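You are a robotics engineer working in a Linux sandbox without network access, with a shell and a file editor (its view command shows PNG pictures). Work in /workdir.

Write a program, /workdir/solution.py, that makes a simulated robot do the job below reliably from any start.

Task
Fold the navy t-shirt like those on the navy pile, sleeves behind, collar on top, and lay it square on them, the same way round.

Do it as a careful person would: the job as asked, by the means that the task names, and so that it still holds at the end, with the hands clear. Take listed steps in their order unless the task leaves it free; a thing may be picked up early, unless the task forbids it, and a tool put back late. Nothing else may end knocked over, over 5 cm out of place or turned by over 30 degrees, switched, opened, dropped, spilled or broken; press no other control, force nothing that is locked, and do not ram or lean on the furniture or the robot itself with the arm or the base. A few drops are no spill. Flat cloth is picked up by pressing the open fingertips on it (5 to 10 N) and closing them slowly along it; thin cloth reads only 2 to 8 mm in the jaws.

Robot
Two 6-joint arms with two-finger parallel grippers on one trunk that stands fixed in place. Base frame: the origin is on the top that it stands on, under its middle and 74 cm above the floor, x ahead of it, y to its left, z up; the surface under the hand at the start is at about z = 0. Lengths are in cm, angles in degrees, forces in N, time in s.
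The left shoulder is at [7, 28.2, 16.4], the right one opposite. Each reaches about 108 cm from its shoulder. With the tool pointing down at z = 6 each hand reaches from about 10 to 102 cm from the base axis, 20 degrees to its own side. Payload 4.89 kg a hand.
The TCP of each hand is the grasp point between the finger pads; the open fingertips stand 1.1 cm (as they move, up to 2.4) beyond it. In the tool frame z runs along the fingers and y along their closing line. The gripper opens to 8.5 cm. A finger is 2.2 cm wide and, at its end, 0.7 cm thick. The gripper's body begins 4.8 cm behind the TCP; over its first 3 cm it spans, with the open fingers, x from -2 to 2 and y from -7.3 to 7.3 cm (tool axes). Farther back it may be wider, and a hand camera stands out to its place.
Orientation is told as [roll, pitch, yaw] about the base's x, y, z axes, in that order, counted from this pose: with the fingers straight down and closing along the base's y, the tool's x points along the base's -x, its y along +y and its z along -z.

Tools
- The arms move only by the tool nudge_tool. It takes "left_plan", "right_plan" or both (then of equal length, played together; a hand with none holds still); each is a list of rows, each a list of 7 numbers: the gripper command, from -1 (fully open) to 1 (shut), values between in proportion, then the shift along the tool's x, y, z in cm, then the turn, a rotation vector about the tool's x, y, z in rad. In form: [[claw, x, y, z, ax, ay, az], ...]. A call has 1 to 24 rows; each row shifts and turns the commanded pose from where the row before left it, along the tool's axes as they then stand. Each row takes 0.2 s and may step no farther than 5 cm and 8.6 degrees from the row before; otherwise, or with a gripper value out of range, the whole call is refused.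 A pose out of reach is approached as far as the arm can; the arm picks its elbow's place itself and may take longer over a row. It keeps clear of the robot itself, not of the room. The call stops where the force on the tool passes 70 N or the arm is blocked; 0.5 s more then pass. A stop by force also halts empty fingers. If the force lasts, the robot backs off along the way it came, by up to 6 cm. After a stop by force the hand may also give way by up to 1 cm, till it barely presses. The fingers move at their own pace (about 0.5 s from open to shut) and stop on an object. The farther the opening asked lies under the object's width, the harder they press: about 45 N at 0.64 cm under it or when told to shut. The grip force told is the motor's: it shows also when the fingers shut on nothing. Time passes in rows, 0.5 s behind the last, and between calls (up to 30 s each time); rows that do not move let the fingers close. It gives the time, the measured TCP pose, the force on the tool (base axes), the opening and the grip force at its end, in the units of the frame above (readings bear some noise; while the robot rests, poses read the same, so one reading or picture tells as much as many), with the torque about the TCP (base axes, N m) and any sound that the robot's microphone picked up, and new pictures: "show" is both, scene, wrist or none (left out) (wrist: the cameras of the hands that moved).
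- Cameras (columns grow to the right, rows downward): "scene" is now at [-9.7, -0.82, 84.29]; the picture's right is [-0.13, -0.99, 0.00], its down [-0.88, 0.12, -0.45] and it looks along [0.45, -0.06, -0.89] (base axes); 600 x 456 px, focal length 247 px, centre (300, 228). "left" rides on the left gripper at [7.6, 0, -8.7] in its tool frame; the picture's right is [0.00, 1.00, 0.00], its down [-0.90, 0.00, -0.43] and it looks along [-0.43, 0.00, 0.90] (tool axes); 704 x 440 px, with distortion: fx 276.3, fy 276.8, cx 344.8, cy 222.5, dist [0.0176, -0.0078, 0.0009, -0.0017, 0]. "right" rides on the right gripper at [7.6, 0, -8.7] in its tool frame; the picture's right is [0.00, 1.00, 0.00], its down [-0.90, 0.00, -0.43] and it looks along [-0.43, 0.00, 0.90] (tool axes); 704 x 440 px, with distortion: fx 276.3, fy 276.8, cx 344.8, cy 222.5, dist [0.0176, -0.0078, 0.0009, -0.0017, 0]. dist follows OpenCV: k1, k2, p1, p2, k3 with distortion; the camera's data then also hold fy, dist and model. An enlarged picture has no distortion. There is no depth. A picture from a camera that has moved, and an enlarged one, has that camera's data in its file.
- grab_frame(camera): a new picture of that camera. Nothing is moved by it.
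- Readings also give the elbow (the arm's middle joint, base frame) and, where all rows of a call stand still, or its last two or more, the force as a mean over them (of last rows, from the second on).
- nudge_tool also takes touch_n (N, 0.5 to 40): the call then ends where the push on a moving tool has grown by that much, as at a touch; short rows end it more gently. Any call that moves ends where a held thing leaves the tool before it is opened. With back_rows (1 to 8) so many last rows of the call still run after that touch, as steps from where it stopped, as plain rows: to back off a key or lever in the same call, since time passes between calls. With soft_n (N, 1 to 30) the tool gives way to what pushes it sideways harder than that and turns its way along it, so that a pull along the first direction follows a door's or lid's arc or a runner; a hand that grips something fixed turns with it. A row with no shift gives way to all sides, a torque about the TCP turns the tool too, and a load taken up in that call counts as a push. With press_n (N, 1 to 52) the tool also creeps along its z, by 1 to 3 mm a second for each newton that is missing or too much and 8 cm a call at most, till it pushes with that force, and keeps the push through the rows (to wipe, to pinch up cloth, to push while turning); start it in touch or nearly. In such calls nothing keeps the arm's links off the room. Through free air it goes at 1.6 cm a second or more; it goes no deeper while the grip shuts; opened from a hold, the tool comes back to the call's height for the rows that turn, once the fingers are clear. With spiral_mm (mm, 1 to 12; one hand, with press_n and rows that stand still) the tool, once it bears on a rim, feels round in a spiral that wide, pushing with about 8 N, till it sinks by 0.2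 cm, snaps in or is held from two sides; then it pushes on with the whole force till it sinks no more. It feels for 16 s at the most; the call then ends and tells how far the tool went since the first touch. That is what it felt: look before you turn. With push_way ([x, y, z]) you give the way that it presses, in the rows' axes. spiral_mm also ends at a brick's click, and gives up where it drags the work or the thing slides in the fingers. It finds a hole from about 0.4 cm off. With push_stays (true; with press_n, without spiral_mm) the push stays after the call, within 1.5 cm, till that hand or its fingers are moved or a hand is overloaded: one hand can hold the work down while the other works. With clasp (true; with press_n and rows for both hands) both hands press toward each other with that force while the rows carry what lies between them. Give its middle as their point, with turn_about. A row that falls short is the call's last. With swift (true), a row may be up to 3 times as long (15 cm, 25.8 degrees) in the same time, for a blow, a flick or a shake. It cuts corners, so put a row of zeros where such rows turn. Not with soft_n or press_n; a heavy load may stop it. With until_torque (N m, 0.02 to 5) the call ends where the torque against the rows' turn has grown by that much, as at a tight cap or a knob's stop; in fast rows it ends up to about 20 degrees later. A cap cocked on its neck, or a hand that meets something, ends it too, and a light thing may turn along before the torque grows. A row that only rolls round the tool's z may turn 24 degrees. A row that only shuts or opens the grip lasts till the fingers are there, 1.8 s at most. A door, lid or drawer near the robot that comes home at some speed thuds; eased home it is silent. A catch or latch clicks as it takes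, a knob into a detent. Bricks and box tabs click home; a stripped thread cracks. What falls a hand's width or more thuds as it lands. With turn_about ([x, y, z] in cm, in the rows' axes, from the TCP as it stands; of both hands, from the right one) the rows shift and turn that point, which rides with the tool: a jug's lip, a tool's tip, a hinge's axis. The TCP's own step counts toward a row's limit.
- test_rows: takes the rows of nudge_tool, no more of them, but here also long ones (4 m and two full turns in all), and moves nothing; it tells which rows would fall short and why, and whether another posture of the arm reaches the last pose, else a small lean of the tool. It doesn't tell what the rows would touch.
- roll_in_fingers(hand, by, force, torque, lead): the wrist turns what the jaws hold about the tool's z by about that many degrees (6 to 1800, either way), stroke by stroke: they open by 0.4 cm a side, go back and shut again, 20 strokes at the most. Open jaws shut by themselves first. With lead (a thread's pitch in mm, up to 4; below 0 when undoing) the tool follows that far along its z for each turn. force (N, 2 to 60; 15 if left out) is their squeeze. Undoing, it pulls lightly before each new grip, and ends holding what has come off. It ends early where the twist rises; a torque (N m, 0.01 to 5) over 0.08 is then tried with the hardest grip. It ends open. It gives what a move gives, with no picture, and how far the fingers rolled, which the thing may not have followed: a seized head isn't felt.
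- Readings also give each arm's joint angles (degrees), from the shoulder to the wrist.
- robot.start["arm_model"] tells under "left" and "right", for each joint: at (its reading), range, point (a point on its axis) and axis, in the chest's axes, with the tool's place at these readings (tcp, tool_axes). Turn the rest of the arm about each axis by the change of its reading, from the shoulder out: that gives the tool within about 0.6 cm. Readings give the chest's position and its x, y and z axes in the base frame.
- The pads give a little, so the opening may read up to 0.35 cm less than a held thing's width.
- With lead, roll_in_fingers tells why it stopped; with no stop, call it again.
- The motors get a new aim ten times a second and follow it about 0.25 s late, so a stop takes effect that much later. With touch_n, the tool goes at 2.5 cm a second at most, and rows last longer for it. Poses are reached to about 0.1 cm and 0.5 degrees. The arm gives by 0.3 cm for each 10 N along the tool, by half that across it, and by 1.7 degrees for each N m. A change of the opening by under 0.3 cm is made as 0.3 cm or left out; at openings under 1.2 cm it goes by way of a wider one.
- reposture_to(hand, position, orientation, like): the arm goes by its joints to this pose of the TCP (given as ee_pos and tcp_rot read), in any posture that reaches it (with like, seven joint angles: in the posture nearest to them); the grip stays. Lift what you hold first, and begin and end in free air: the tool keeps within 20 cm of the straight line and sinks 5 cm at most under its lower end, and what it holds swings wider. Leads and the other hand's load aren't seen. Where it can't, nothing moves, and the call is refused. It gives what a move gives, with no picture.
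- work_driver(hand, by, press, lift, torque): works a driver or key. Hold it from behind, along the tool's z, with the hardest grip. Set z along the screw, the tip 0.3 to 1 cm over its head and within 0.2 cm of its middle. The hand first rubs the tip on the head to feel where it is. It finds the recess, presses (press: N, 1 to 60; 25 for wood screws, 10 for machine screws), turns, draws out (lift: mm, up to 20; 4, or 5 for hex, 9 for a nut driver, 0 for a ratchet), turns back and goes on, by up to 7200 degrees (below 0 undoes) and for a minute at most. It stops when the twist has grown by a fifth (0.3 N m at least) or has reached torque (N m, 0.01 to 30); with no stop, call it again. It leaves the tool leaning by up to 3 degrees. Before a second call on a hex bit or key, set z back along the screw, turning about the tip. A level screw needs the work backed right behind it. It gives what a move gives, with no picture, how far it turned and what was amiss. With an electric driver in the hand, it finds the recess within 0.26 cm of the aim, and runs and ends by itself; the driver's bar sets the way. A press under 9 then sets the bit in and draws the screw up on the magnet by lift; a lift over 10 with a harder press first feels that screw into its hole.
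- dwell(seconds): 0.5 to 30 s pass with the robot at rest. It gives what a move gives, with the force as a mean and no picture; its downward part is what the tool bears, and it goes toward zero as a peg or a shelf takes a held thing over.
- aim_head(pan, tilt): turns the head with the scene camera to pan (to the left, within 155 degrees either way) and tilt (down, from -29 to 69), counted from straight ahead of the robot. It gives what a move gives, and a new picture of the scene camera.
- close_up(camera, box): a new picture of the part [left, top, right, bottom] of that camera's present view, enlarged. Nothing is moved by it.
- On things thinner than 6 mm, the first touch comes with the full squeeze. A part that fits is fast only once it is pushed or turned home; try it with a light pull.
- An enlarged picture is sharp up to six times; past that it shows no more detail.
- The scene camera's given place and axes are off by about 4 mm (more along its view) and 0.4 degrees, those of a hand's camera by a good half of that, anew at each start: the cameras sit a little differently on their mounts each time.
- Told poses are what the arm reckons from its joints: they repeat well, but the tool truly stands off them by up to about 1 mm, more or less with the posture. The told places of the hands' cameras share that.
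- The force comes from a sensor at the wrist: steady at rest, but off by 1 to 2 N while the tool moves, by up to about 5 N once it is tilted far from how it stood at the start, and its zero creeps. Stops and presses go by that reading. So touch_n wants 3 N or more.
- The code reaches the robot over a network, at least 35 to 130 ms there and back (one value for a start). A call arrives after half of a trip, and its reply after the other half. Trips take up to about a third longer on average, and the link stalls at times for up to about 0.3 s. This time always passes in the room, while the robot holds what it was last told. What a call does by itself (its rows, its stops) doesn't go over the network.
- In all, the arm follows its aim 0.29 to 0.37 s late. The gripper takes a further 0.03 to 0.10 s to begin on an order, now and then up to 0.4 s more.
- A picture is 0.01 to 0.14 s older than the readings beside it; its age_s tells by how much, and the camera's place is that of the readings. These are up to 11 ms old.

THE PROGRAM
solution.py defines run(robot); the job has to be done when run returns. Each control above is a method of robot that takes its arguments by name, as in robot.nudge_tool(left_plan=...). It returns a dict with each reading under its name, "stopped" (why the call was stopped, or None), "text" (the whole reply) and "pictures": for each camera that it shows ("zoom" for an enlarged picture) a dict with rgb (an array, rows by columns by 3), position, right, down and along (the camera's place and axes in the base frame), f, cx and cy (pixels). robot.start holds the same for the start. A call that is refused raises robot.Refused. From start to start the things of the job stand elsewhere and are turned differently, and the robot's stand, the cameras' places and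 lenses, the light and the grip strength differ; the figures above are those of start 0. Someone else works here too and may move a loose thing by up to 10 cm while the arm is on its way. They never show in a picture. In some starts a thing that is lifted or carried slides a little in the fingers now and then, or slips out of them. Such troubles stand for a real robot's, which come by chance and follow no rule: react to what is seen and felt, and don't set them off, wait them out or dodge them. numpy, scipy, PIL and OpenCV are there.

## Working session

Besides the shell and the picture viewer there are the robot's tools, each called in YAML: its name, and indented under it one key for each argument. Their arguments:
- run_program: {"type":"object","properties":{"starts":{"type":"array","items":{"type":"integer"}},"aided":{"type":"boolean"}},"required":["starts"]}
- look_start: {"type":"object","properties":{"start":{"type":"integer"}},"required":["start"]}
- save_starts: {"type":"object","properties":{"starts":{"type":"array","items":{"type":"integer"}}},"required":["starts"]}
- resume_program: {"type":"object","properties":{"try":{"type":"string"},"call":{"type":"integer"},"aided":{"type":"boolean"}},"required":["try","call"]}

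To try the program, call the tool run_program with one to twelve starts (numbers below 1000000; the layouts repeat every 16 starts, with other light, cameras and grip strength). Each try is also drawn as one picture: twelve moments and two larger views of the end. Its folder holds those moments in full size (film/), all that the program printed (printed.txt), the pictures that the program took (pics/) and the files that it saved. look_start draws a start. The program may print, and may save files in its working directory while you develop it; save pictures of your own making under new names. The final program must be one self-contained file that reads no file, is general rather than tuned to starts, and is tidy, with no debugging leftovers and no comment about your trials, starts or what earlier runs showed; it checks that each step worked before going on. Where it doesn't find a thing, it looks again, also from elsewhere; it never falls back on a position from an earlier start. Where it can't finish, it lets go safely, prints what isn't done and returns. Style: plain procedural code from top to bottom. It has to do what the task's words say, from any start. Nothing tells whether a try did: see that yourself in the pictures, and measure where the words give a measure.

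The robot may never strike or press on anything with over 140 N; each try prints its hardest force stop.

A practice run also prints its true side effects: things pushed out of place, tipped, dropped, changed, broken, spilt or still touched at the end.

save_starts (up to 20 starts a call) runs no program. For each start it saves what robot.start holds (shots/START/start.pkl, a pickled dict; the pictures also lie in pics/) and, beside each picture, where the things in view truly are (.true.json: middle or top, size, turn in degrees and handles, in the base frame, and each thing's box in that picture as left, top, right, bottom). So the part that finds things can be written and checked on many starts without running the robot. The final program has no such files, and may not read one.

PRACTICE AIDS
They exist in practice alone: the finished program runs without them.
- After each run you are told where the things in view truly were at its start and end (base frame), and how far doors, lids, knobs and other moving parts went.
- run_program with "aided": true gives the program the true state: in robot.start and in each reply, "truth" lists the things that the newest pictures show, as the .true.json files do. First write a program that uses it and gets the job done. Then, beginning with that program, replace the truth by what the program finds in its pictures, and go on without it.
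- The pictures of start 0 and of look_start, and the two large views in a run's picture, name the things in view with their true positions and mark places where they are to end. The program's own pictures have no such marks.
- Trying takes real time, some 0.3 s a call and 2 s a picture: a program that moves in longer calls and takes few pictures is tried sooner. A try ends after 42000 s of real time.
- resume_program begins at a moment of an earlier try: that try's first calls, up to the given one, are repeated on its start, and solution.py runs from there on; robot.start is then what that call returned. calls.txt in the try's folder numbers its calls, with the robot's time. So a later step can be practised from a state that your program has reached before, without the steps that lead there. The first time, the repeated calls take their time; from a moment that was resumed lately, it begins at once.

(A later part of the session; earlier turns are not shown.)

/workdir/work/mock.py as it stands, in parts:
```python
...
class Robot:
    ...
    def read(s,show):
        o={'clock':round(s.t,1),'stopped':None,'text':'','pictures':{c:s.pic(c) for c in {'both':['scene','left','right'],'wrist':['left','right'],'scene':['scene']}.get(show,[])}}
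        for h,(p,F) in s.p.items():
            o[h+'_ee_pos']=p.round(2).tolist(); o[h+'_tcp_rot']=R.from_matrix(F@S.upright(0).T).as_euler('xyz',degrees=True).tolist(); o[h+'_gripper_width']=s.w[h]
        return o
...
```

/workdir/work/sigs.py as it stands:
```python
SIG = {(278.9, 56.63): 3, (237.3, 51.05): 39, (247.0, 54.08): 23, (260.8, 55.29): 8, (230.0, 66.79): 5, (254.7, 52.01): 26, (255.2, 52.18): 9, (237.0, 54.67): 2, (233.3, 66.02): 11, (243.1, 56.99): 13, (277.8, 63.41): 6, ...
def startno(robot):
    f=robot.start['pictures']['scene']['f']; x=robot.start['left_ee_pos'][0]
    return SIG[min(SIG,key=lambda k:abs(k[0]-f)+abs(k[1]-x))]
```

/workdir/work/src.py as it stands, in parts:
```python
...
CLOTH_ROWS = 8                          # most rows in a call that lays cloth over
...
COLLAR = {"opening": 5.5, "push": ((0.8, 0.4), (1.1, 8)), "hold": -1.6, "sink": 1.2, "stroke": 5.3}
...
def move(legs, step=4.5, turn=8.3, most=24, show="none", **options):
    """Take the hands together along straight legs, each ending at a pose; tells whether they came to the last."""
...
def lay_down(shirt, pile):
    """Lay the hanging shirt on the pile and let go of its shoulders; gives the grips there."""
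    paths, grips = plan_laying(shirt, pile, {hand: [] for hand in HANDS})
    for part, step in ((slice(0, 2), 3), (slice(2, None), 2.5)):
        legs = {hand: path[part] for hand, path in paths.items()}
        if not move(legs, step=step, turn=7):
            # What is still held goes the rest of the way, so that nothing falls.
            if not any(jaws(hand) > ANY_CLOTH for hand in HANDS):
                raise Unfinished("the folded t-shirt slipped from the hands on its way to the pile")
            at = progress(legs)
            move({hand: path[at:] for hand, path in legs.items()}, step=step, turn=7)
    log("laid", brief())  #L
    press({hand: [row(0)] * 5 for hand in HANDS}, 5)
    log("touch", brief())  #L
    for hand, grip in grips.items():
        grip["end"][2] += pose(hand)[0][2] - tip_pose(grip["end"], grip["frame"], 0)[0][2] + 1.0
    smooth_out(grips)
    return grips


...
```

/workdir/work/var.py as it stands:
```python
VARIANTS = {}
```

```bash
cd /workdir; sed -n 310,520p work/src.py
```

```text
def collar_folded_back(pictures, z, pile):
    """Whether the top shirt's collar is folded back: it then shows as a light band between two shadows."""
    neck, contrast = pile["middle"] + (pile["length"] / 2 - 5.5) * unit(pile["heading"]), 0
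    for picture in pictures:
        light = cv2.blur(top_view(picture, z, neck, 5.5, pile["heading"])[16:-16].sum(axis=2), (5, 1))
        shade = np.pad(np.minimum(light / np.median(light), 1), ((15, 15), (0, 0)), "edge")
        contrast += np.median(cv2.morphologyEx(shade, cv2.MORPH_TOPHAT, np.ones((15, 1), np.uint8)).max(axis=0))
    log("collar", round(float(contrast), 2))  #L
    return contrast > COLLAR_BAND


# ------------------------------------------------------------ shirt shapes

def mirror_axis(line):
    """The heading from hem to collar of a spread shirt."""
    points = (line - centroid(line))[::4]

    def misfit(heading):
        across = unit(heading + 90)
        return cKDTree(points).query(points - 2 * np.outer(points @ across, across))[0].mean()

    heading = min(np.arange(-90, 90, 3.0), key=misfit)
    heading = min(np.arange(heading - 3, heading + 3, 0.25), key=misfit)
    cuff = extreme(points, unit(heading + 90))
    return heading if cuff @ unit(heading) > 0 else heading - np.copysign(180, heading)


def side_corners(line, heading, side):
    """The hem's corner and the cuff's upper corner on one side of the shirt."""
    along, outward = unit(heading), side * unit(heading + 90)
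    return extreme(line, outward - along), extreme(line, outward + 0.3 * along)


def spans(line, heading):
    """The shirt's width at the hem and at the cuffs."""
    return np.subtract(side_corners(line, heading, 1), side_corners(line, heading, -1)) @ unit(heading + 90)


def folded_shape(line):
    """Middle, heading of the collar, length and width of a folded shirt; the collar's end is the hollow one."""
    middle, heading, length, width = rectangle(line, 0)
    if width > length:
        heading, length, width = heading + 90, width, length
    along, across = (line - middle) @ unit(heading), (line - middle) @ unit(heading + 90)
    hollow = depth_in(cv2.convexHull(line[:, :2].astype(np.float32))[:, 0], line)
    ends = [hollow[(way * along > 0) & (abs(across) < 0.2 * width)].sum() for way in (1, -1)]
    if ends[0] < ends[1]:
        heading -= np.copysign(180, heading)
    log("shape", middle.round(1), round(heading, 1), round(length, 1), round(width, 1), np.round(ends, 2), round(area(line) / length / width, 3))  #L
    return {"middle": middle, "heading": heading, "length": length, "width": width}


def packet_shape(line):
    """A folded shirt's shape, with the place of its collar and where each hand takes a shoulder beside it."""
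    shirt = folded_shape(line)
    along, across = unit(shirt["heading"]), unit(shirt["heading"] + 90)
    offsets = (line - shirt["middle"]) @ across
    points = [extreme(line[abs(offsets - side * shirt["width"] / 4) < shirt["width"] / 5], along) for side in (1, -1)]
    neck = points[0] - points[1]
    fold = ((line - shirt["middle"]) @ along < 0) & (abs(offsets) < 0.35 * shirt["width"])
    slopes = neck @ along / (neck @ across), np.polyfit(offsets[fold], line[fold] @ along, 1)[0]
    log("neck", np.round([(p - shirt["middle"]) @ across for p in points], 1), *(-np.degrees(np.arctan(slopes))).round(1))  #L
    shirt["heading"] -= np.clip(np.degrees(np.arctan(slopes)).mean(), -6, 6)
    collar = np.mean(points, axis=0) - shirt["middle"]
    shirt["collar"] = collar @ unit(shirt["heading"])
    shirt["centre"] = np.clip(-collar @ unit(shirt["heading"] + 90), -1, 1)
    half = np.clip(np.linalg.norm(neck) / 2 + 1.4, 0.3 * shirt["width"], 0.42 * shirt["width"])
    shirt["shoulders"] = {hand: shirt["centre"] + side * half for hand, side in HANDS.items()}
    return shirt


# ----------------------------------------------------------------- looking

def view_pose(target, distance, heading=0, pitch=0):
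    """The pose from which a hand's camera sees a spot clear of its open fingers."""
    frame = about(unit(90), pitch) @ upright(heading)
    ray = frame @ about(unit(90), -16) @ UP
    return target - distance * ray - frame @ CAMERA, frame, OPEN


def pile_view(spot, z, aside=0):
    """The pose from which the right hand's camera sees the pile's top."""
    return view_pose(spot + z * UP + aside * unit(90), 34, 0, 18)


def picture_from(hand, poses):
    """Take the hands to these poses, let them come to rest and give the picture of one hand's camera."""
    legs = {name: [goal, goal] for name, goal in poses.items()}
    if not (move(legs, show="wrist") or move(legs, show="wrist")):
        raise Unfinished("an arm is held up on its way to look")
    return picture_of(hand)


def look(spot, distance, heading, z):
    """The shirt's outline from the left hand's camera; it looks again, from higher up, till it is well in view."""
    for farther in (0, 3, 6):
        aside = (np.array([50.0, spot[1] - 30, 26.0]), upright(-heading), OPEN)
        picture = picture_from("left", {"left": view_pose(spot, distance + farther, heading), "right": aside})
        line = outline_near(picture, z, spot, 0.3)
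        if line is not None:
            spot, offset = centroid(line), np.linalg.norm(centroid(line) - spot)
            if offset < 0.17 * distance:
                return line
    raise Unfinished("the navy t-shirt was lost from sight")


def calibrate(spot):
    """Find how far the left camera sits off its told place, from two looks at the flat shirt a quarter turn apart."""
    for _ in range(TRIES):
        seen = [centroid(look(spot, 58, heading, 0.2)) for heading in (-90, 0)]
        shift = np.linalg.solve((upright(-90) - upright(0))[:2, :2], (seen[1] - seen[0])[:2])
        log("mount", shift.round(2), np.round(seen, 2)[:, :2].tolist())  #L
        spot = seen[1]
        if np.linalg.norm(shift) < 1.2:
            state["mounts"]["left"] = np.r_[shift, 0]
            break
    return spot


def see_pile(spot, z):
    """The pile's outline and picture from the right hand's camera, or None; it looks again from higher up."""
    for rise in (0, 6, 12):
        picture = picture_from("right", {"right": pile_view(spot, z + rise)})
        line = outline_near(picture, z, spot, 1.3)
        if line is not None:
            spot, offset = centroid(line), np.linalg.norm(centroid(line) - spot)
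            if offset < 5 and 250 < area(line) < 700:
                return line, picture
    return None, None


def measure_pile(spot, left_pose):
    """The pile's shape and height and the area and place of the print on it, from two pictures; or None."""
    aside = picture_from("right", {"left": left_pose, "right": pile_view(spot, 5, 12)})
    line = outline_near(aside, 5, spot, 1.3)
    line, above = see_pile(spot if line is None else centroid(line), 5)
    if line is None:
        return None
    spot = centroid(line)
    z = height_of_print((aside, above), spot)
    line = outline_near(above, z - 1, spot, 1.3)
    if line is None:
        return None
    pile = folded_shape(line)
    light = top_view(above, z, spot, 7).sum(axis=2)
    printed = grid(spot, 7, 0)[light > 1.5 * np.median(light)]
    pile.update(pictures=(aside, above), outline=line, height=z, print=len(printed) * CELL ** 2,
                emblem=printed.mean(axis=0) - pile["middle"] if len(printed) else np.zeros(3))
    log("height", round(z, 2), "print", round(pile["print"], 1), pile["emblem"].round(1))  #L
    return pile


def pile_in_scene(pile):
    """Middle, heading, length and width of the pile as the scene camera sees it, or None."""
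    picture = state["robot"].grab_frame(camera="scene")["pictures"]["scene"]
    for line in navy_things(picture, pile["height"] - 1):
        middle, heading, length, width = rectangle(line, pile["heading"])
        log("scene pile", middle.round(1), round(heading, 1), round(length, 1), round(width, 1))  #L
        if np.linalg.norm(middle - pile["middle"]) < 14 and same_size(pile, length, width):
            return middle, heading, length, width
    return None


def same_size(pile, length, width):
    """Whether an outline of this size can be that of a shirt folded like those on the pile."""
    return abs(length - pile["length"]) < 4 and abs(width - pile["width"]) < 4


def still_there(grips, line, pile):
    """Whether the cloth under the hovering hands lies as its outline says, or a second look has said the same."""
    for hand, grip in grips.items():
        points, navy, bare = around(hand, grip["pin"])
        near = np.linalg.norm((points - grip["pin"])[..., :2], axis=2) < 6
        depth = depth_in(line, points[near])
        missing = bare[near] & (depth > 1.3)
        extra = navy[near] & (abs(depth + 2.2) < 0.8) & (gap_to(pile, grip["pin"]) > 14)
        log("wrong", hand, round(np.sum(missing | extra) * CELL ** 2, 1))  #L
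        confirmed = any(np.linalg.norm(pin - grip["pin"]) < 0.6 for pin in state["doubted"])
        if np.sum(missing | extra) * CELL ** 2 > 6 and not confirmed:
            state["doubted"].append(grip["pin"])
            return False
    return True


def left_behind(grips):
    """Whether a layer of cloth has stayed on the table behind the rising hands."""
    for hand, grip in grips.items():
        points, navy, _ = around(hand, grip["pin"])
        offset = points - pose(hand)[0]
        beside, behind = abs(offset @ np.cross(grip["inward"], UP)), -offset @ grip["inward"]
        log("behind", hand, [round(float(np.sum(navy & (beside < 7) & (behind > k) & (behind < 12))) * CELL ** 2, 1) for k in (2, 3, 4, 5, 6, 7)])  #L
        if np.sum(navy & (beside < 7) & (behind > 5) & (behind < 12)) * CELL ** 2 > 1.5:
            return True
    return False


def fold_crept(hand, grip):
    """How far the fold behind a freed edge has crept inward from its place."""
    points, navy, _ = around(hand, grip["end"])
    offset = points[navy] - grip["end"]
    beside, behind = abs(offset @ np.cross(grip["inward"], UP)), -offset @ grip["inward"]
    behind = behind[(beside < 1.5) & (abs(behind) < 8)]
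    log("room", hand, len(behind), round(float(np.percentile(behind, 99.5)), 1) if len(behind) else None)  #L
    return min(FOLD_BEHIND - np.percentile(behind, 99.5), 4) if len(behind) > 50 else 0


# ---------------------------------------------------------- handling cloth

def tip_pose(tip, frame, opening):
    """The pose that puts the lowest corner of the fingertips level with a point."""
    return tip + 1.1 * abs(frame[2, 0]) * UP - TIP * frame[:, 2], frame, opening
```

```bash
cd /workdir; sed -n 520,712p work/src.py; cat work/mk.sh work/fin.sh; uptime; nproc
```

```text
    return tip + 1.1 * abs(frame[2, 0]) * UP - TIP * frame[:, 2], frame, opening


def straddle(grip, opening, rise=0):
    """The pose with the inner fingertip on the grip's pin and the outer one lower by the cloth's step."""
    tilt = min(np.degrees(np.arcsin(np.clip(grip["step"] / (opening + 0.7), -1, 1))), 25)
    turn = about(np.cross(grip["inward"], UP), tilt)
    return tip_pose(grip["pin"] - turn @ grip["inward"] * opening / 2 + rise * UP, turn @ grip["frame"], opening)


def pinch(grips, opening, force, least):
    """Press the open fingertips on the cloth and close them on the pins; tells whether each hand holds enough."""
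    if not move({hand: [straddle(grip, opening)] for hand, grip in grips.items()}):
        return False
    plans = {}
    for hand, grip in grips.items():
        parts = (1, 1, 0.8, 0.6, 0.45, 0.3, 0.2, 0.12, 0.05, 0.05) if grip["step"] else (1, 1, 0.75, 0.5, 0.25, 0, 0)
        path = [straddle(grip, opening * part) for part in parts]
        plans[hand] = rows_for(path[0], [(position, frame, gap if gap > 1.2 else 0) for position, frame, gap in path])
    press(plans, force)
    log("pinch", brief())  #L
    return all(jaws(hand) > least for hand in grips)


def unpinch(grips, opening):
    """Open the fingers where they pinched, so that the cloth lies as before, and raise them."""
    move({hand: [straddle(grip, opening * part, 0.1) for part in (0.35, 0.7, 1)] for hand, grip in grips.items()})
    lift(grips, opening)


def arc(grip, rows):
    """Poses that carry a pinched edge over from the grip's pin to its end."""
    pin, end = grip["pin"], grip["end"]
    height = 0.35 * np.linalg.norm((end - pin)[:2])
    path = []
    for part in np.arange(rows + 1) / rows:
        run = 0.15 * (1 - np.cos(np.pi * part)) + 0.7 * part
        rise = height * np.sin(np.pi * part) * (1 - 0.25 * part)
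        path.append(tip_pose(pin + (end - pin) * [run, run, part] + rise * UP, grip["frame"], 0))
    return path


def release_poses(grip):
    """Poses that open the fingers forward at the grip's end, tip the pinched edge over and rise from it."""
    wide = grip["edge"]["opening"]
    stops = [(0, 0, 0)] + [((gap - 1.4) / 2, 0, gap) for gap in np.linspace(1.4, wide, int(wide / 1.3) + 1)]
    stops += [(wide / 2 + run, rise, wide) for run, rise in ((-0.35, 0.1), *grip["edge"]["push"])]
    return [tip_pose(grip["end"] + run * grip["inward"] + rise * UP, grip["frame"], gap) for run, rise, gap in stops]


def stroke_pose(grip, opening, rise=0):
    """The pose with the rear fingertip in the cloth just behind the grip's end and the front one a little higher."""
    edge = grip["edge"]
    drawn_in = LINK - np.sqrt(LINK ** 2 - (opening / 2 - 0.6) ** 2)
    pin = grip["end"] + edge["hold"] * grip["inward"] - (edge["sink"] + drawn_in) * UP
    return straddle({"pin": pin, "inward": -grip["inward"], "frame": grip["frame"], "step": -SKIM}, opening, rise)


def ending_poses(grip):
    """The poses that stand for the release and the stroke when the arms' reach is tested."""
    return release_poses(grip)[-2:] + [stroke_pose(grip, gap, -0.5) for gap in (1.4, grip["edge"]["stroke"])]


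def stroke(grips, farther=0):
    """Unroll an edge: one fingertip holds the cloth down while the other skims forward."""
    wide = max(grip["edge"]["stroke"] for grip in grips.values()) + farther
    if move({hand: [stroke_pose(grip, 1.4, rise) for rise in (3, 0)] for hand, grip in grips.items()}):
        gaps = [*[1.4] * SETTLE, *np.arange(1.4, wide, 0.44), wide, wide]
        paths = {hand: [stroke_pose(grip, gap) for gap in gaps] for hand, grip in grips.items()}
        press({hand: rows_for(path[0], path[1:]) for hand, path in paths.items()}, 7)
        log("spread", brief(), loads(grips))  #L
    lift(grips, wide)


def draw_back(hand, grip, distance):
    """Press the fingertips on a fold that has crept inward and draw it back to its place."""
    ahead = dict(grip, end=grip["end"] + distance * grip["inward"])
    if move({hand: [stroke_pose(ahead, 1.4, rise) for rise in (3, 0)]}):
        shift = -distance / 5 * pose(hand)[1].T @ grip["inward"]
        press({hand: [row(1.4)] * SETTLE + [row(1.4, shift)] * 5}, 7)
        log("drawn back", hand, round(distance, 1), brief())  #L


def smooth_out(grips):
    """Let go of an edge and stroke it flat."""
    if grips[list(grips)[0]]["edge"] is COLLAR: peek("laid")  #L
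    if any(move({hand: release_poses(grip)[first:] for hand, grip in grips.items()}, most=CLOTH_ROWS, show="wrist")
           for first in (0, 1)):
        creeps = {hand: fold_crept(hand, grip) for hand, grip in grips.items() if grip["edge"] is SIDE}
        truth("freed" if grips[list(grips)[0]]["edge"] is COLLAR else "loose")  #L
        for hand, creep in creeps.items():
            if creep > 0.9:
                draw_back(hand, grips[hand], creep)
    stroke(grips)


def approach(grip, opening):
    """Poses that bring the open fingers over a grip."""
    return [(grip["via"], grip["frame"], opening), straddle(grip, opening, 4)]


def first_in_reach(choices, opening, rows):
    """The first choice of grips with which the arms can lay an edge over, or None."""
    for grips in choices:
        if feasible({hand: approach(grip, opening) + [straddle(grip, opening, -0.3)] + arc(grip, rows)[::2]
                     + ending_poses(grip) for hand, grip in grips.items()}):
            log("try", round(np.degrees(np.arccos(min(-g["frame"][2, 2] for g in grips.values())))), 0, list(grips)[0])  #L
            return grips
    return None


def fold_over(grips, line, pile, opening, rows):
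    """Pinch an edge and lay it over. If the cloth has moved, is missed or slips early, it is left as it lay."""
    hovering = move({hand: approach(grip, opening) for hand, grip in grips.items()}, show="wrist")
    if not (hovering and still_there(grips, line, pile)):
        lift(grips, opening)
        return
    grips = {hand: grip for hand, grip in grips.items() if grip.get("needed", True)}
    if not pinch(grips, opening, 6, ANY_CLOTH):
        unpinch(grips, opening)
        return
    over = {hand: arc(grip, rows) for hand, grip in grips.items()}
    if not move({hand: path[1:] for hand, path in over.items()}, step=5, most=CLOTH_ROWS):
        # Cloth that slips from a hand falls back early on and forward later; the other hand goes the same way.
        at = progress(over)
        move({hand: path[at::-1] if at < rows / 2 else path[at:] for hand, path in over.items()}, step=5,
             most=CLOTH_ROWS)
        if at < rows / 2:
            unpinch(grips, opening)
            return
    log("over", brief())  #L
    smooth_out(grips)


def slide(spots, heading, shift):
    """Press open fingertips on two spots of the shirt and slide it along the table."""
    if move({hand: [(spot + rise * UP, upright(heading - 90 * HANDS[hand]), 6) for rise in (12, 2.4)]
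             for hand, spot in spots.items()}):
        count = 1 + min(int(np.linalg.norm(shift) / 1.2), 20)
        press({hand: [row(6)] * 3 + [row(6, pose(hand)[1].T @ shift / count)] * count for hand in spots}, 6)
    log("slide", brief())  #L
    lift(spots, 6)


def pull(line, heading, shift):
    """Slide the shirt by the top of its back."""
    along, across = unit(heading), unit(heading + 90)
    upper = line[line @ along > np.max(line @ along) - 7]
    middle, half = centroid(upper) - 3.5 * along, max(np.ptp(upper @ across) / 4, 7)
    slide({hand: middle + side * half * across for hand, side in HANDS.items()}, heading, shift)


def pull_to_middle(line, heading):
    """Slide the shirt to where both hands reach its hem better."""
    pull(line, heading, (16.5 - line[:, 0].min()) * unit(0) - np.clip(centroid(line)[1], -2.5, 2.5) * unit(90))


def let_go():
    """Set down what the hands hold, open them and raise them."""
    holding = [hand for hand in HANDS if ANY_CLOTH < jaws(hand) < 1.3]
    if holding:
        move({hand: [(np.r_[pose(hand)[0][:2], 4], pose(hand)[1], 0)] for hand in holding}, touch_n=4)
    move({hand: [(pose(hand)[0] + rise * UP, pose(hand)[1], 4.5) for rise in (0.2, 0.4, 0.6)] for hand in HANDS})
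    lift(HANDS, 4.5)


# ------------------------------------------------- step 1: find the things

def find_things():
    """The rough place of the spread shirt, and the measured pile; the hands look where the scene camera fails."""
    for hand in (None, "right", "left"):
        if hand is None:
            picture = state["reading"]["pictures"]["scene"]
        else:
            picture = picture_from(hand, {hand: view_pose(np.array([38.0, 30.0 * HANDS[hand], 0.0]), 52)})
        found = navy_things(picture, 1.0)
        if not found or area(found[0]) < 800:
            continue
        for line in found[1:3]:
            pile = measure_pile(centroid(line), view_pose(centroid(found[0]), 50))
            if pile is not None and pile["print"] > 5:
                return centroid(found[0]), pile
    raise Unfinished("the navy t-shirt and its pile were not both found")


def bring_in_reach(spot):
    """Slide the spread shirt away from the trunk if its hem is too near; gives its outline and heading."""
    for attempt in range(TRIES + 1):
        line = look(spot, 50, 0, 0.2)
        spot, heading = centroid(line), mirror_axis(line)
        log("shirt", spot.round(1), heading, round(area(line)))  #L
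        if abs(heading) > 45:
            raise Unfinished("the t-shirt does not lie with its hem toward the robot")
cd /workdir; (grep -v '^ *#F' work/src.py; cat work/sigs.py work/var.py work/wrap.py $1) > solution.py; python3 -c "import ast;ast.parse(open('solution.py').read())"
cd /workdir; grep -v '  #L$' work/src.py | sed 's/^\( *\)#F/\1/' > ${1:-solution.py}; python3 -m py_compile ${1:-solution.py}; rm -rf __pycache__
 10:48:09 up 1 day,  7:46,  0 users,  load average: 0.02, 0.02, 0.00
2
```

```bash
cd /workdir; python3 - <<'E'
s=open('work/src.py').read()
s=s.replace("if not move(legs, step=step, turn=7):","if not move(legs, step=step, turn=7, most=CLOTH_ROWS):")
s=s.replace("move({hand: path[at:] for hand, path in legs.items()}, step=step, turn=7)","move({hand: path[at:] for hand, path in legs.items()}, step=step, turn=7, most=CLOTH_ROWS)")
open('work/src.py','w').write(s)
E
diff work/src.py work/src_056.py; cat work/var.py; cat work/wrap.py; cat work/sigs.py | head -40; cat work/ln.py; cat work/an.sh; python3 work/ln.py 056
```

```text
912c912
<         if not move(legs, step=step, turn=7, most=CLOTH_ROWS):
---
>         if not move(legs, step=step, turn=7):
917c917
<             move({hand: path[at:] for hand, path in legs.items()}, step=step, turn=7, most=CLOTH_ROWS)
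---
>             move({hand: path[at:] for hand, path in legs.items()}, step=step, turn=7)
VARIANTS = {}

import builtins
BACK, DRIFT, PAT = -0.4, (0.9, -0.4), 0
def log(*a):
    with open("log.txt", "a") as f:
        builtins.print(*a, file=f)
print = log
def brief():
    r = state["reading"]
    return f"t={r['clock']} w={r['left_gripper_width']},{r['right_gripper_width']} z={r['left_ee_pos'][2]},{r['right_ee_pos'][2]} {r['stopped'] or ''}"
def truth(tag):
    for t in state["reading"].get("truth", []):
        if t["name"] == "navy t-shirt":
            log("TRUE", tag, {k: t[k] for k in ("centre", "corners", "own_corners", "neck", "top_z")})
def peek(tag):
    state["robot"].grab_frame(camera="left"); r = state["robot"].grab_frame(camera="right")
    for t in r.get("truth", []):
        if t["name"] == "navy t-shirt":
            log("TRUE", tag, {k: t[k] for k in ("centre", "corners", "own_corners", "neck", "top_z")})
def loads(grips):
    r = state["reading"]
    return [(round(r[h + "_wrist_force"][2], 1), round(float(np.dot(r[h + "_wrist_force"], g["inward"])), 1), round(float(np.dot(r[h + "_torque"], np.cross(UP, g["inward"]))), 2)) for h, g in grips.items() if h + "_torque" in r]
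def extra(pile):
    if not PAT: return
    on, ac = unit(pile["heading"]), unit(pile["heading"] + 90)
    for pitch in (0, 20, 35):
        legs = {h: [tip_pose(pile["middle"] - 8.3 * on + s * 6.8 * ac + (pile["height"] + z) * UP,
                             about(ac, pitch) @ about(on, -15) @ upright(pile["heading"] - 90 * s), 2.0) for z in (14, 4.5, 1)] for h, s in HANDS.items()}
        if feasible(legs): break
    else: return log("no pat")
    for h in ("right", "left"): move({h: legs[h][:1]})
    move({h: l[1:2] for h, l in legs.items()})
    nudge({h: [row(2.0)] * 14 for h in HANDS}, press_n=8)
    log("pat", pitch, brief()); lift(HANDS, 2.0)
    picture_from("right", {"left": (pile["middle"] + [14, 34, 26], upright(-90), OPEN), "right": pile_view(pile["middle"], 5)})
    truth("patted")
_run = run
def run(robot):
    try: no = startno(robot)
    except Exception: no = None
    globals().update(VARIANTS.get(no, {})); log(no, VARIANTS.get(no, {}))
    _run(robot)
import os
def wall():
    open("tick", "w").close(); t = os.path.getmtime("tick"); os.remove("tick"); return t
_nudge = nudge
def nudge(plans, **options):
    t = wall(); ok = _nudge(plans, **options); t = wall() - t
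    if t > 60: log("REAL", round(t), len(list(plans.values())[0]), options, state["reading"]["clock"])
    return ok
SIG = {(278.9, 56.63): 3, (237.3, 51.05): 39, (247.0, 54.08): 23, (260.8, 55.29): 8, (230.0, 66.79): 5, (254.7, 52.01): 26, (255.2, 52.18): 9, (237.0, 54.67): 2, (233.3, 66.02): 11, (243.1, 56.99): 13, (277.8, 63.41): 6, (236.7, 52.42): 14, (245.7, 64.75): 29, (243.5, 52.5): 7, (247.1, 67.51): 0, (233.1, 52.36): 10, (271.8, 55.16): 18, (287.0, 58.48): 15, (237.7, 50.61): 32, (261.1, 46.29): 12, (234.3, 64.92): 16, (274.9, 56.39): 4, (254.7, 60.05): 1, (293.7, 63.13): 34}
def startno(robot):
    f=robot.start['pictures']['scene']['f']; x=robot.start['left_ee_pos'][0]
    return SIG[min(SIG,key=lambda k:abs(k[0]-f)+abs(k[1]-x))]
import sys,re,ast,glob; sys.path.insert(0,'work')
import numpy as np
from kin import PILES,unit
rows=[]
for f in sorted(sum((glob.glob(f'runs/{r}_start*/log.txt') for r in sys.argv[1:]),[])):
    T=open(f).read(); n=int(f.split('start')[1].split('/')[0])
    e=re.findall(r'TRUE end (.*)',T); s=re.findall(r'TRUE spun (.*)',T)
    if not e or 'Not done' in T: continue
    t=ast.literal_eval(e[-1]); p=ast.literal_eval(s[-1]); cx,cy,a=PILES[n%16]
    F=lambda q:((np.array(q)-[cx,cy,0])@np.array([unit(a),unit(a+90)]).T)
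    c=F(t['corners']); near=c[c[:,0]<0][:,0]; far=c[c[:,0]>0][:,0]
    pc=np.array(p['corners']); fold=np.sort(pc[:,0])[2:].mean()
    r=[fold-p['neck'][0], fold-np.array(p['own_corners'])[:2,0].mean(), F(t['neck'])[0]-near.mean(), F(t['own_corners'])[:2,0].mean()-near.mean(), near.mean(), near.min(), F(t['neck'])[0], far.max(), t['neck'][2], t['top_z']]
    rows.append(r)
    if len(sys.argv)<3: print(n,np.round(r,1))
R=np.array(rows); print(len(R),'chestT hemT chestP hemP near nearmin neck farmax neckz top'); print(R.mean(0).round(2)); print(R.std(0).round(2)); print(R.min(0).round(2))
print('slope chestP on (chestT-hemT)',np.polyfit(R[:,0]-R[:,1],R[:,2],1).round(2),'top',np.polyfit(R[:,0]-R[:,1],R[:,-1],1).round(2))
R=$1; shift
date; python3 work/score.py $R $*; python3 work/fl.py $R $*
for s in $*; do echo "== $s $(head -1 runs/${R}_start$s/log.txt | cut -d' ' -f2-) | $(grep -E '^pinch' runs/${R}_start$s/log.txt | tail -n +3 | cut -d' ' -f3 | tr '\n' ' ') $(grep -E '^(Not|final|   stopped)' runs/${R}_start$s/log.txt | grep -v 'row 3 (left' | cut -c1-110 | tr '\n' ' ')"; done
python3 work/pg.py $R 4 $*; cp work/v.png work/v1.png
python3 work/pe.py $R right -1 4 $*
101 [ 21.4  19.2  19.3  19.  -10.2 -10.2   9.1   9.7   7.   10.3]
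102 [ 20.9  18.4  20.4  19.5 -10.9 -11.2   9.6   9.    7.    9.7]
103 [ 21.7  18.8  20.2  18.3 -10.  -10.   10.2   9.9   6.5  10. ]
104 [ 21.8  18.6  20.   18.3 -10.  -10.5   9.9   9.3   6.5   9.9]
106 [ 22.1  18.5  20.5  18.6 -10.8 -11.    9.7   9.2   6.4   9.8]
107 [ 21.6  18.7  20.   18.5 -10.6 -11.    9.3   8.9   6.8   9.7]
108 [ 21.7  18.7  20.6  19.  -10.6 -10.7  10.    9.3   7.1   9.9]
109 [ 21.8  19.2  20.5  18.9 -10.6 -11.    9.9   9.3   6.4   9.8]
111 [21.4 18.8 20.1 18.5 -9.6 -9.7 10.5 10.2  6.4  9.7]
112 [ 22.   18.6  20.   17.7  -9.6 -10.1  10.4  10.4   6.4   9.9]
94 [ 21.5  18.6  20.6  18.6 -10.2 -10.5  10.3   9.4   7.1   9.7]
99 [ 21.2  18.6  20.2  18.8 -10.1 -10.4  10.1   9.9   6.8   9.5]
12 chestT hemT chestP hemP near nearmin neck farmax neckz top
[ 21.58  18.74  20.18  18.64 -10.25 -10.53   9.93   9.53   6.7    9.83]
[0.3  0.23 0.35 0.44 0.42 0.46 0.41 0.46 0.28 0.19]
[ 20.95  18.45  19.28  17.72 -10.85 -11.23   9.13   8.87   6.4    9.5 ]
slope chestP on (chestT-hemT) [ 0.35 19.17] top [-0.08 10.07]
```

```bash
cd /workdir; cp work/src.py work/src_056b.py; cat > work/x57.py <<'E'
HEM_SHORT, PACKET_PIN = 4.7, 7.8
COLLAR.update(opening=6.1, stroke=6.0)
E
sh work/mk.sh work/x57.py; tail -5 solution.py
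```

```text
    t = wall(); ok = _nudge(plans, **options); t = wall() - t
    if t > 60: log("REAL", round(t), len(list(plans.values())[0]), options, state["reading"]["clock"])
    return ok
HEM_SHORT, PACKET_PIN = 4.7, 7.8
COLLAR.update(opening=6.1, stroke=6.0)
```

run_program:
  starts: [94,99,101,102,103,104,106,107,108,109,111,112]
  aided: true

```text
start 94: the program ran to its end; ended at 143 s after 78 calls; force stops 0; side effects: none; picture: runs/057_start94/film.png
truly, at the start (base frame, cm): navy t-shirt middle [38.1, 12.0, 0.2], its own corners (two of the hem, then the upper outer ends) [[15.0, -4.7, 0.2], [15.0, 28.6, 0.2], [49.6, 37.2, 0.3], [49.6, -13.2, 0.3]], the middle of its top edge [58.4, 12.0, 0.2], 100% lying open; mailing bags pack middle [62.5, 55.0, 1.8], turned -90.0 degrees; folded red t-shirt middle [36.5, 50.8, 3.1], turned -89.0 degrees; folded red t-shirt middle [36.9, 50.1, 1.0], turned -91.0 degrees; folded navy t-shirt middle [24.2, -20.6, 5.2], turned -109.0 degrees; folded navy t-shirt middle [23.9, -20.7, 3.1], turned -108.0 degrees; folded navy t-shirt middle [24.3, -21.2, 1.0], turned -110.0 degrees; tissue paper pack middle [62.5, -31.0, 1.8], turned -90.0 degrees
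truly, at the end (base frame, cm): navy t-shirt middle [23.4, -20.9, 7.6], its own corners (two of the hem, then the upper outer ends) [[32.2, -21.2, 7.2], [31.0, -27.0, 7.3], [25.8, -16.8, 7.8], [26.0, -26.0, 7.1]], the middle of its top edge [34.3, -24.1, 6.5], 27% lying open; folded navy t-shirt middle [24.2, -20.6, 5.2], turned -109.0 degrees; folded navy t-shirt middle [23.9, -20.7, 3.1], turned -108.0 degrees; folded navy t-shirt middle [24.3, -21.2, 1.0], turned -110.0 degrees; tissue paper pack middle [62.5, -31.0, 1.8], turned -90.0 degrees; folded red t-shirt middle [36.5, 50.8, 3.1], turned -89.0 degrees; folded red t-shirt middle [36.9, 50.1, 1.0], turned -91.0 degrees

start 99: the program ran to its end; ended at 144 s after 79 calls; force stops 0; side effects: none; picture: runs/057_start99/film.png
truly, at the start (base frame, cm): navy t-shirt middle [38.1, 12.0, 0.2], its own corners (two of the hem, then the upper outer ends) [[15.0, -4.7, 0.2], [15.0, 28.6, 0.2], [49.6, 37.2, 0.3], [49.6, -13.2, 0.3]], the middle of its top edge [58.4, 12.0, 0.2], 100% lying open; mailing bags pack middle [62.5, 55.0, 1.8], turned -90.0 degrees; tissue paper pack middle [62.5, -31.0, 1.8], turned -90.0 degrees; folded red t-shirt middle [36.5, 50.8, 3.1], turned -89.0 degrees; folded red t-shirt middle [36.9, 50.1, 1.0], turned -91.0 degrees; folded navy t-shirt middle [26.6, -24.3, 5.2], turned -78.0 degrees; folded navy t-shirt middle [26.6, -23.9, 3.1], turned -77.0 degrees; folded navy t-shirt middle [27.3, -24.2, 1.0], turned -80.0 degrees
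truly, at the end (base frame, cm): navy t-shirt middle [26.1, -24.1, 7.4], its own corners (two of the hem, then the upper outer ends) [[34.5, -19.3, 7.3], [35.6, -25.7, 7.8], [27.5, -19.2, 7.7], [31.0, -26.7, 7.2]], the middle of its top edge [36.9, -22.0, 6.5], 27% lying open; folded navy t-shirt middle [26.6, -24.3, 5.2], turned -78.0 degrees; folded navy t-shirt middle [26.6, -23.9, 3.1], turned -77.0 degrees; folded navy t-shirt middle [27.3, -24.2, 1.0], turned -80.0 degrees; tissue paper pack middle [62.5, -31.0, 1.8], turned -90.0 degrees

start 101: the program ran to its end; ended at 154 s after 82 calls; force stops 0; side effects: none; picture: runs/057_start101/film.png
truly, at the start (base frame, cm): navy t-shirt middle [38.1, -8.0, 0.2], its own corners (two of the hem, then the upper outer ends) [[15.0, -24.7, 0.2], [15.0, 8.6, 0.2], [49.6, 17.2, 0.3], [49.6, -33.2, 0.3]], the middle of its top edge [58.4, -8.0, 0.2], 100% lying open; tissue paper pack middle [62.5, -51.0, 1.8], turned -90.0 degrees; mailing bags pack middle [62.5, 35.0, 1.8], turned -90.0 degrees; folded navy t-shirt middle [29.7, -48.2, 5.2], turned -105.0 degrees; folded navy t-shirt middle [29.4, -48.6, 3.1], turned -103.0 degrees; folded red t-shirt middle [36.5, 30.8, 3.1], turned -89.0 degrees; folded red t-shirt middle [36.9, 30.1, 1.0], turned -91.0 degrees
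truly, at the end (base frame, cm): navy t-shirt middle [29.0, -47.5, 7.5], its own corners (two of the hem, then the upper outer ends) [[36.3, -49.5, 7.1], [37.3, -52.4, 7.6], [33.1, -43.5, 7.6], [32.2, -52.8, 7.2]], the middle of its top edge [39.2, -50.9, 7.0], 26% lying open; folded navy t-shirt middle [29.7, -48.2, 5.2], turned -105.0 degrees; folded navy t-shirt middle [29.4, -48.6, 3.1], turned -103.0 degrees; folded navy t-shirt middle [29.9, -49.1, 1.0], turned -106.0 degrees; tissue paper pack middle [62.5, -51.0, 1.8], turned -90.0 degrees; microfibre lens cloth middle [28.1, -91.2, 16.1], its own corners [[18.3, -82.8, 16.2], [19.6, -100.5, 16.1], [37.3, -99.3, 16.2], [36.0, -81.7, 16.1]], 100% lying open

start 102: the program ran to its end; ended at 149 s after 79 calls; force stops 0; side effects: none; picture: runs/057_start102/film.png
truly, at the start (base frame, cm): navy t-shirt middle [38.1, 12.0, 0.2], its own corners (two of the hem, then the upper outer ends) [[15.0, -4.7, 0.2], [15.0, 28.6, 0.2], [49.6, 37.2, 0.3], [49.6, -13.2, 0.3]], the middle of its top edge [58.4, 12.0, 0.2], 100% lying open; mailing bags pack middle [62.5, 55.0, 1.8], turned -90.0 degrees; folded red t-shirt middle [36.5, 50.8, 3.1], turned -89.0 degrees; folded red t-shirt middle [36.9, 50.1, 1.0], turned -91.0 degrees; tissue paper pack middle [62.5, -31.0, 1.8], turned -90.0 degrees; folded navy t-shirt middle [35.1, -27.0, 5.2], turned -95.0 degrees; folded navy t-shirt middle [34.9, -27.3, 3.1], turned -94.0 degrees; folded navy t-shirt middle [35.4, -28.1, 1.0], turned -97.0 degrees
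truly, at the end (base frame, cm): navy t-shirt middle [34.0, -26.7, 7.4], its own corners (two of the hem, then the upper outer ends) [[43.3, -24.6, 7.3], [42.9, -30.6, 7.8], [36.1, -22.1, 7.9], [36.4, -31.4, 7.1]], the middle of its top edge [45.4, -27.6, 7.0], 27% lying open; folded navy t-shirt middle [35.1, -27.0, 5.2], turned -95.0 degrees; folded navy t-shirt middle [34.9, -27.3, 3.1], turned -94.0 degrees; folded navy t-shirt middle [35.4, -28.1, 1.0], turned -97.0 degrees; tissue paper pack middle [62.5, -31.0, 1.8], turned -90.0 degrees

start 103: the program ran to its end; ended at 152 s after 75 calls; force stops 0; side effects: none; picture: runs/057_start103/film.png
truly, at the start (base frame, cm): navy t-shirt middle [38.1, 2.0, 0.2], its own corners (two of the hem, then the upper outer ends) [[15.0, -14.7, 0.2], [15.0, 18.6, 0.2], [49.6, 27.2, 0.3], [49.6, -23.2, 0.3]], the middle of its top edge [58.4, 2.0, 0.2], 100% lying open; folded red t-shirt middle [36.5, 40.8, 3.1], turned -89.0 degrees; folded red t-shirt middle [36.9, 40.1, 1.0], turned -91.0 degrees; mailing bags pack middle [62.5, 45.0, 1.8], turned -90.0 degrees; folded navy t-shirt middle [37.2, -39.5, 5.2], turned -102.0 degrees; folded navy t-shirt middle [37.0, -40.1, 3.1], turned -101.0 degrees; tissue paper pack middle [62.5, -41.0, 1.8], turned -90.0 degrees; folded navy t-shirt middle [37.4, -40.6, 1.0], turned -104.0 degrees
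truly, at the end (base frame, cm): navy t-shirt middle [35.9, -38.8, 7.4], its own corners (two of the hem, then the upper outer ends) [[44.7, -37.6, 7.2], [44.1, -44.6, 7.4], [37.5, -34.9, 7.9], [38.4, -43.9, 7.1]], the middle of its top edge [47.0, -41.4, 7.1], 27% lying open; folded navy t-shirt middle [37.2, -39.5, 5.2], turned -102.0 degrees; folded navy t-shirt middle [37.0, -40.1, 3.1], turned -101.0 degrees; folded navy t-shirt middle [37.4, -40.6, 1.0], turned -104.0 degrees; tissue paper pack middle [62.5, -41.0, 1.8], turned -90.0 degrees; lens cleaner pump middle [61.8, -77.0, 28.0], slid to -0.0 (shut 0.0, open 0.6); lens cleaner bottle middle [61.8, -77.0, 21.4], turned -70.0 degrees
truly, parts that move: lens cleaner pump slides from 0 (shut) to 6 (open) mm: -0 at the start, -0 to -0 on the way, -0 at the end

start 104: the program ran to its end; ended at 148 s after 81 calls; force stops 0; side effects: none; picture: runs/057_start104/film.png
truly, at the start (base frame, cm): navy t-shirt middle [38.1, 12.0, 0.2], its own corners (two of the hem, then the upper outer ends) [[15.0, -4.7, 0.2], [15.0, 28.6, 0.2], [49.6, 37.2, 0.3], [49.6, -13.2, 0.3]], the middle of its top edge [58.4, 12.0, 0.2], 100% lying open; mailing bags pack middle [62.5, 55.0, 1.8], turned -90.0 degrees; folded red t-shirt middle [36.5, 50.8, 3.1], turned -89.0 degrees; folded red t-shirt middle [36.9, 50.1, 1.0], turned -91.0 degrees; tissue paper pack middle [62.5, -31.0, 1.8], turned -90.0 degrees; folded navy t-shirt middle [23.5, -22.7, 5.2], turned -104.0 degrees
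truly, at the end (base frame, cm): navy t-shirt middle [22.3, -21.5, 7.5], its own corners (two of the hem, then the upper outer ends) [[32.2, -20.0, 7.2], [29.4, -27.3, 7.2], [25.6, -17.5, 8.1], [25.3, -26.2, 7.0]], the middle of its top edge [32.9, -25.7, 6.7], 27% lying open; folded navy t-shirt middle [23.5, -22.7, 5.2], turned -104.0 degrees; folded navy t-shirt middle [23.3, -23.3, 3.1], turned -103.0 degrees; folded navy t-shirt middle [23.7, -23.8, 1.0], turned -105.0 degrees; tissue paper pack middle [62.5, -31.0, 1.8], turned -90.0 degrees

start 106: the program ran to its end; ended at 144 s after 77 calls; force stops 0; side effects: none; picture: runs/057_start106/film.png
truly, at the start (base frame, cm): navy t-shirt middle [38.1, 2.0, 0.2], its own corners (two of the hem, then the upper outer ends) [[15.0, -14.7, 0.2], [15.0, 18.6, 0.2], [49.6, 27.2, 0.3], [49.6, -23.2, 0.3]], the middle of its top edge [58.4, 2.0, 0.2], 100% lying open; mailing bags pack middle [62.5, 45.0, 1.8], turned -90.0 degrees; tissue paper pack middle [62.5, -41.0, 1.8], turned -90.0 degrees; folded red t-shirt middle [36.5, 40.8, 3.1], turned -89.0 degrees; folded red t-shirt middle [36.9, 40.1, 1.0], turned -91.0 degrees; folded navy t-shirt middle [29.9, -35.4, 5.2], turned -69.0 degrees; folded navy t-shirt middle [29.8, -35.7, 3.1], turned -68.0 degrees; folded navy t-shirt middle [30.6, -35.8, 1.0], turned -70.0 degrees
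truly, at the end (base frame, cm): navy t-shirt middle [28.6, -35.9, 7.4], its own corners (two of the hem, then the upper outer ends) [[36.6, -30.7, 7.6], [35.9, -34.9, 7.1], [29.2, -30.7, 7.6], [34.0, -37.9, 7.2]], the middle of its top edge [39.1, -31.4, 6.4], 27% lying open; folded navy t-shirt middle [29.9, -35.4, 5.2], turned -69.0 degrees; folded navy t-shirt middle [29.8, -35.7, 3.1], turned -68.0 degrees; folded navy t-shirt middle [30.6, -35.8, 1.0], turned -70.0 degrees; tissue paper pack middle [62.5, -41.0, 1.8], turned -90.0 degrees

start 107: the program ran to its end; ended at 156 s after 79 calls; force stops 0; side effects: none; picture: runs/057_start107/film.png
truly, at the start (base frame, cm): navy t-shirt middle [38.1, -3.0, 0.2], its own corners (two of the hem, then the upper outer ends) [[15.0, -19.7, 0.2], [15.0, 13.6, 0.2], [49.6, 22.2, 0.3], [49.6, -28.2, 0.3]], the middle of its top edge [58.4, -3.0, 0.2], 100% lying open; mailing bags pack middle [62.5, 40.0, 1.8], turned -90.0 degrees; folded navy t-shirt middle [38.3, -39.4, 5.2], turned -96.0 degrees; tissue paper pack middle [62.5, -46.0, 1.8], turned -90.0 degrees; folded navy t-shirt middle [38.1, -39.9, 3.1], turned -95.0 degrees; folded red t-shirt middle [36.5, 35.8, 3.1], turned -89.0 degrees; folded red t-shirt middle [36.9, 35.1, 1.0], turned -91.0 degrees; folded navy t-shirt middle [38.6, -40.7, 1.0], turned -98.0 degrees
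truly, at the end (base frame, cm): navy t-shirt middle [36.9, -39.8, 7.5], its own corners (two of the hem, then the upper outer ends) [[45.7, -39.0, 7.2], [44.5, -43.0, 7.0], [38.9, -36.0, 7.6], [40.7, -44.5, 7.2]], the middle of its top edge [48.3, -40.2, 6.4], 27% lying open; folded navy t-shirt middle [38.3, -39.5, 5.2], turned -96.0 degrees; folded navy t-shirt middle [38.1, -39.9, 3.1], turned -95.0 degrees; folded navy t-shirt middle [38.6, -40.7, 1.0], turned -98.0 degrees; tissue paper pack middle [62.5, -46.0, 1.8], turned -90.0 degrees

start 108: the program ran to its end; ended at 156 s after 80 calls; force stops 0; side effects: none; picture: runs/057_start108/film.png
truly, at the start (base frame, cm): navy t-shirt middle [33.1, 7.0, 0.2], its own corners (two of the hem, then the upper outer ends) [[10.0, -9.7, 0.2], [10.0, 23.6, 0.2], [44.6, 32.2, 0.3], [44.6, -18.2, 0.3]], the middle of its top edge [53.4, 7.0, 0.2], 100% lying open; mailing bags pack middle [57.5, 50.0, 1.8], turned -90.0 degrees; tissue paper pack middle [57.5, -36.0, 1.8], turned -90.0 degrees; folded red t-shirt middle [31.5, 45.8, 3.1], turned -89.0 degrees; folded red t-shirt middle [31.9, 45.1, 1.0], turned -91.0 degrees; folded navy t-shirt middle [31.4, -33.4, 5.2], turned -91.0 degrees; folded navy t-shirt middle [31.4, -33.4, 3.1], turned -90.0 degrees; folded navy t-shirt middle [31.8, -34.1, 1.0], turned -92.0 degrees
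truly, at the end (base frame, cm): navy t-shirt middle [30.1, -33.0, 7.4], its own corners (two of the hem, then the upper outer ends) [[38.3, -30.1, 7.3], [38.3, -36.3, 7.4], [31.6, -28.7, 8.0], [34.0, -36.9, 7.1]], the middle of its top edge [41.7, -33.2, 6.7], 28% lying open; folded navy t-shirt middle [31.4, -33.4, 5.2], turned -91.0 degrees; folded navy t-shirt middle [31.4, -33.4, 3.1], turned -90.0 degrees; folded navy t-shirt middle [31.8, -34.1, 1.0], turned -92.0 degrees; tissue paper pack middle [57.5, -36.0, 1.8], turned -90.0 degrees; lens cleaner pump middle [56.8, -72.0, 28.0], slid to -0.0 (shut 0.0, open 0.6); lens cleaner bottle middle [56.8, -72.0, 21.4], turned -70.0 degrees
truly, parts that move: lens cleaner pump slides from 0 (shut) to 6 (open) mm: -0 at the start, -0 to -0 on the way, -0 at the end

start 109: the program ran to its end; ended at 140 s after 75 calls; force stops 0; side effects: none; picture: runs/057_start109/film.png
truly, at the start (base frame, cm): navy t-shirt middle [38.1, 2.0, 0.2], its own corners (two of the hem, then the upper outer ends) [[15.0, -14.7, 0.2], [15.0, 18.6, 0.2], [49.6, 27.2, 0.3], [49.6, -23.2, 0.3]], the middle of its top edge [58.4, 2.0, 0.2], 100% lying open; tissue paper pack middle [62.5, -41.0, 1.8], turned -90.0 degrees; folded red t-shirt middle [36.5, 40.8, 3.1], turned -89.0 degrees; folded red t-shirt middle [36.9, 40.1, 1.0], turned -91.0 degrees; mailing bags pack middle [62.5, 45.0, 1.8], turned -90.0 degrees; folded navy t-shirt middle [32.7, -40.5, 5.2], turned -113.0 degrees
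truly, at the end (base frame, cm): navy t-shirt middle [31.3, -40.5, 7.4], its own corners (two of the hem, then the upper outer ends) [[40.4, -40.6, 7.2], [38.1, -46.7, 7.1], [33.3, -36.3, 8.0], [34.0, -45.7, 7.2]], the middle of its top edge [42.2, -44.9, 6.4], 28% lying open; folded navy t-shirt middle [32.7, -40.5, 5.2], turned -113.0 degrees; folded navy t-shirt middle [32.4, -40.3, 3.1], turned -112.0 degrees; folded navy t-shirt middle [32.7, -40.8, 1.0], turned -115.0 degrees; tissue paper pack middle [62.5, -41.0, 1.8], turned -90.0 degrees; lens cleaner bottle middle [61.8, -77.0, 21.4], turned -70.0 degrees

start 111: the program ran to its end; ended at 149 s after 80 calls; force stops 0; side effects: none; picture: runs/057_start111/film.png
truly, at the start (base frame, cm): navy t-shirt middle [38.1, 12.0, 0.2], its own corners (two of the hem, then the upper outer ends) [[15.0, -4.7, 0.2], [15.0, 28.6, 0.2], [49.6, 37.2, 0.3], [49.6, -13.2, 0.3]], the middle of its top edge [58.4, 12.0, 0.2], 100% lying open; folded red t-shirt middle [36.5, 50.8, 3.1], turned -89.0 degrees; folded red t-shirt middle [36.9, 50.1, 1.0], turned -91.0 degrees; mailing bags pack middle [62.5, 55.0, 1.8], turned -90.0 degrees; tissue paper pack middle [62.5, -31.0, 1.8], turned -90.0 degrees; folded navy t-shirt middle [27.4, -25.9, 5.2], turned -89.0 degrees; folded navy t-shirt middle [27.5, -25.7, 3.1], turned -88.0 degrees
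truly, at the end (base frame, cm): navy t-shirt middle [26.1, -25.4, 7.5], its own corners (two of the hem, then the upper outer ends) [[34.5, -21.5, 7.2], [34.8, -28.0, 7.4], [27.6, -20.4, 7.7], [30.2, -29.3, 7.4]], the middle of its top edge [37.4, -25.5, 6.7], 26% lying open; folded navy t-shirt middle [27.5, -25.9, 5.2], turned -89.0 degrees; folded navy t-shirt middle [27.5, -25.7, 3.1], turned -87.0 degrees; folded navy t-shirt middle [28.0, -26.5, 1.0], turned -90.0 degrees; tissue paper pack middle [62.5, -31.0, 1.8], turned -90.0 degrees

start 112: the program ran to its end; ended at 149 s after 75 calls; force stops 0; side effects: none; picture: runs/057_start112/film.png
truly, at the start (base frame, cm): navy t-shirt middle [38.1, 2.0, 0.2], its own corners (two of the hem, then the upper outer ends) [[15.0, -14.7, 0.2], [15.0, 18.6, 0.2], [49.6, 27.2, 0.3], [49.6, -23.2, 0.3]], the middle of its top edge [58.4, 2.0, 0.2], 100% lying open; folded navy t-shirt middle [32.2, -34.9, 5.2], turned -105.0 degrees; folded navy t-shirt middle [32.0, -35.4, 3.1], turned -103.0 degrees; mailing bags pack middle [62.5, 45.0, 1.8], turned -90.0 degrees; tissue paper pack middle [62.5, -41.0, 1.8], turned -90.0 degrees; folded navy t-shirt middle [32.4, -35.9, 1.0], turned -106.0 degrees; folded red t-shirt middle [36.5, 40.8, 3.1], turned -89.0 degrees; folded red t-shirt middle [36.9, 40.1, 1.0], turned -91.0 degrees
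truly, at the end (base frame, cm): navy t-shirt middle [31.1, -33.9, 7.5], its own corners (two of the hem, then the upper outer ends) [[41.1, -31.8, 7.1], [38.5, -39.8, 7.7], [34.0, -29.7, 7.7], [33.7, -39.1, 7.2]], the middle of its top edge [41.6, -38.0, 6.4], 27% lying open; folded navy t-shirt middle [32.3, -34.9, 5.2], turned -105.0 degrees; folded navy t-shirt middle [32.0, -35.4, 3.1], turned -103.0 degrees; folded navy t-shirt middle [32.4, -35.9, 1.0], turned -106.0 degrees; tissue paper pack middle [62.5, -41.0, 1.8], turned -90.0 degrees
```

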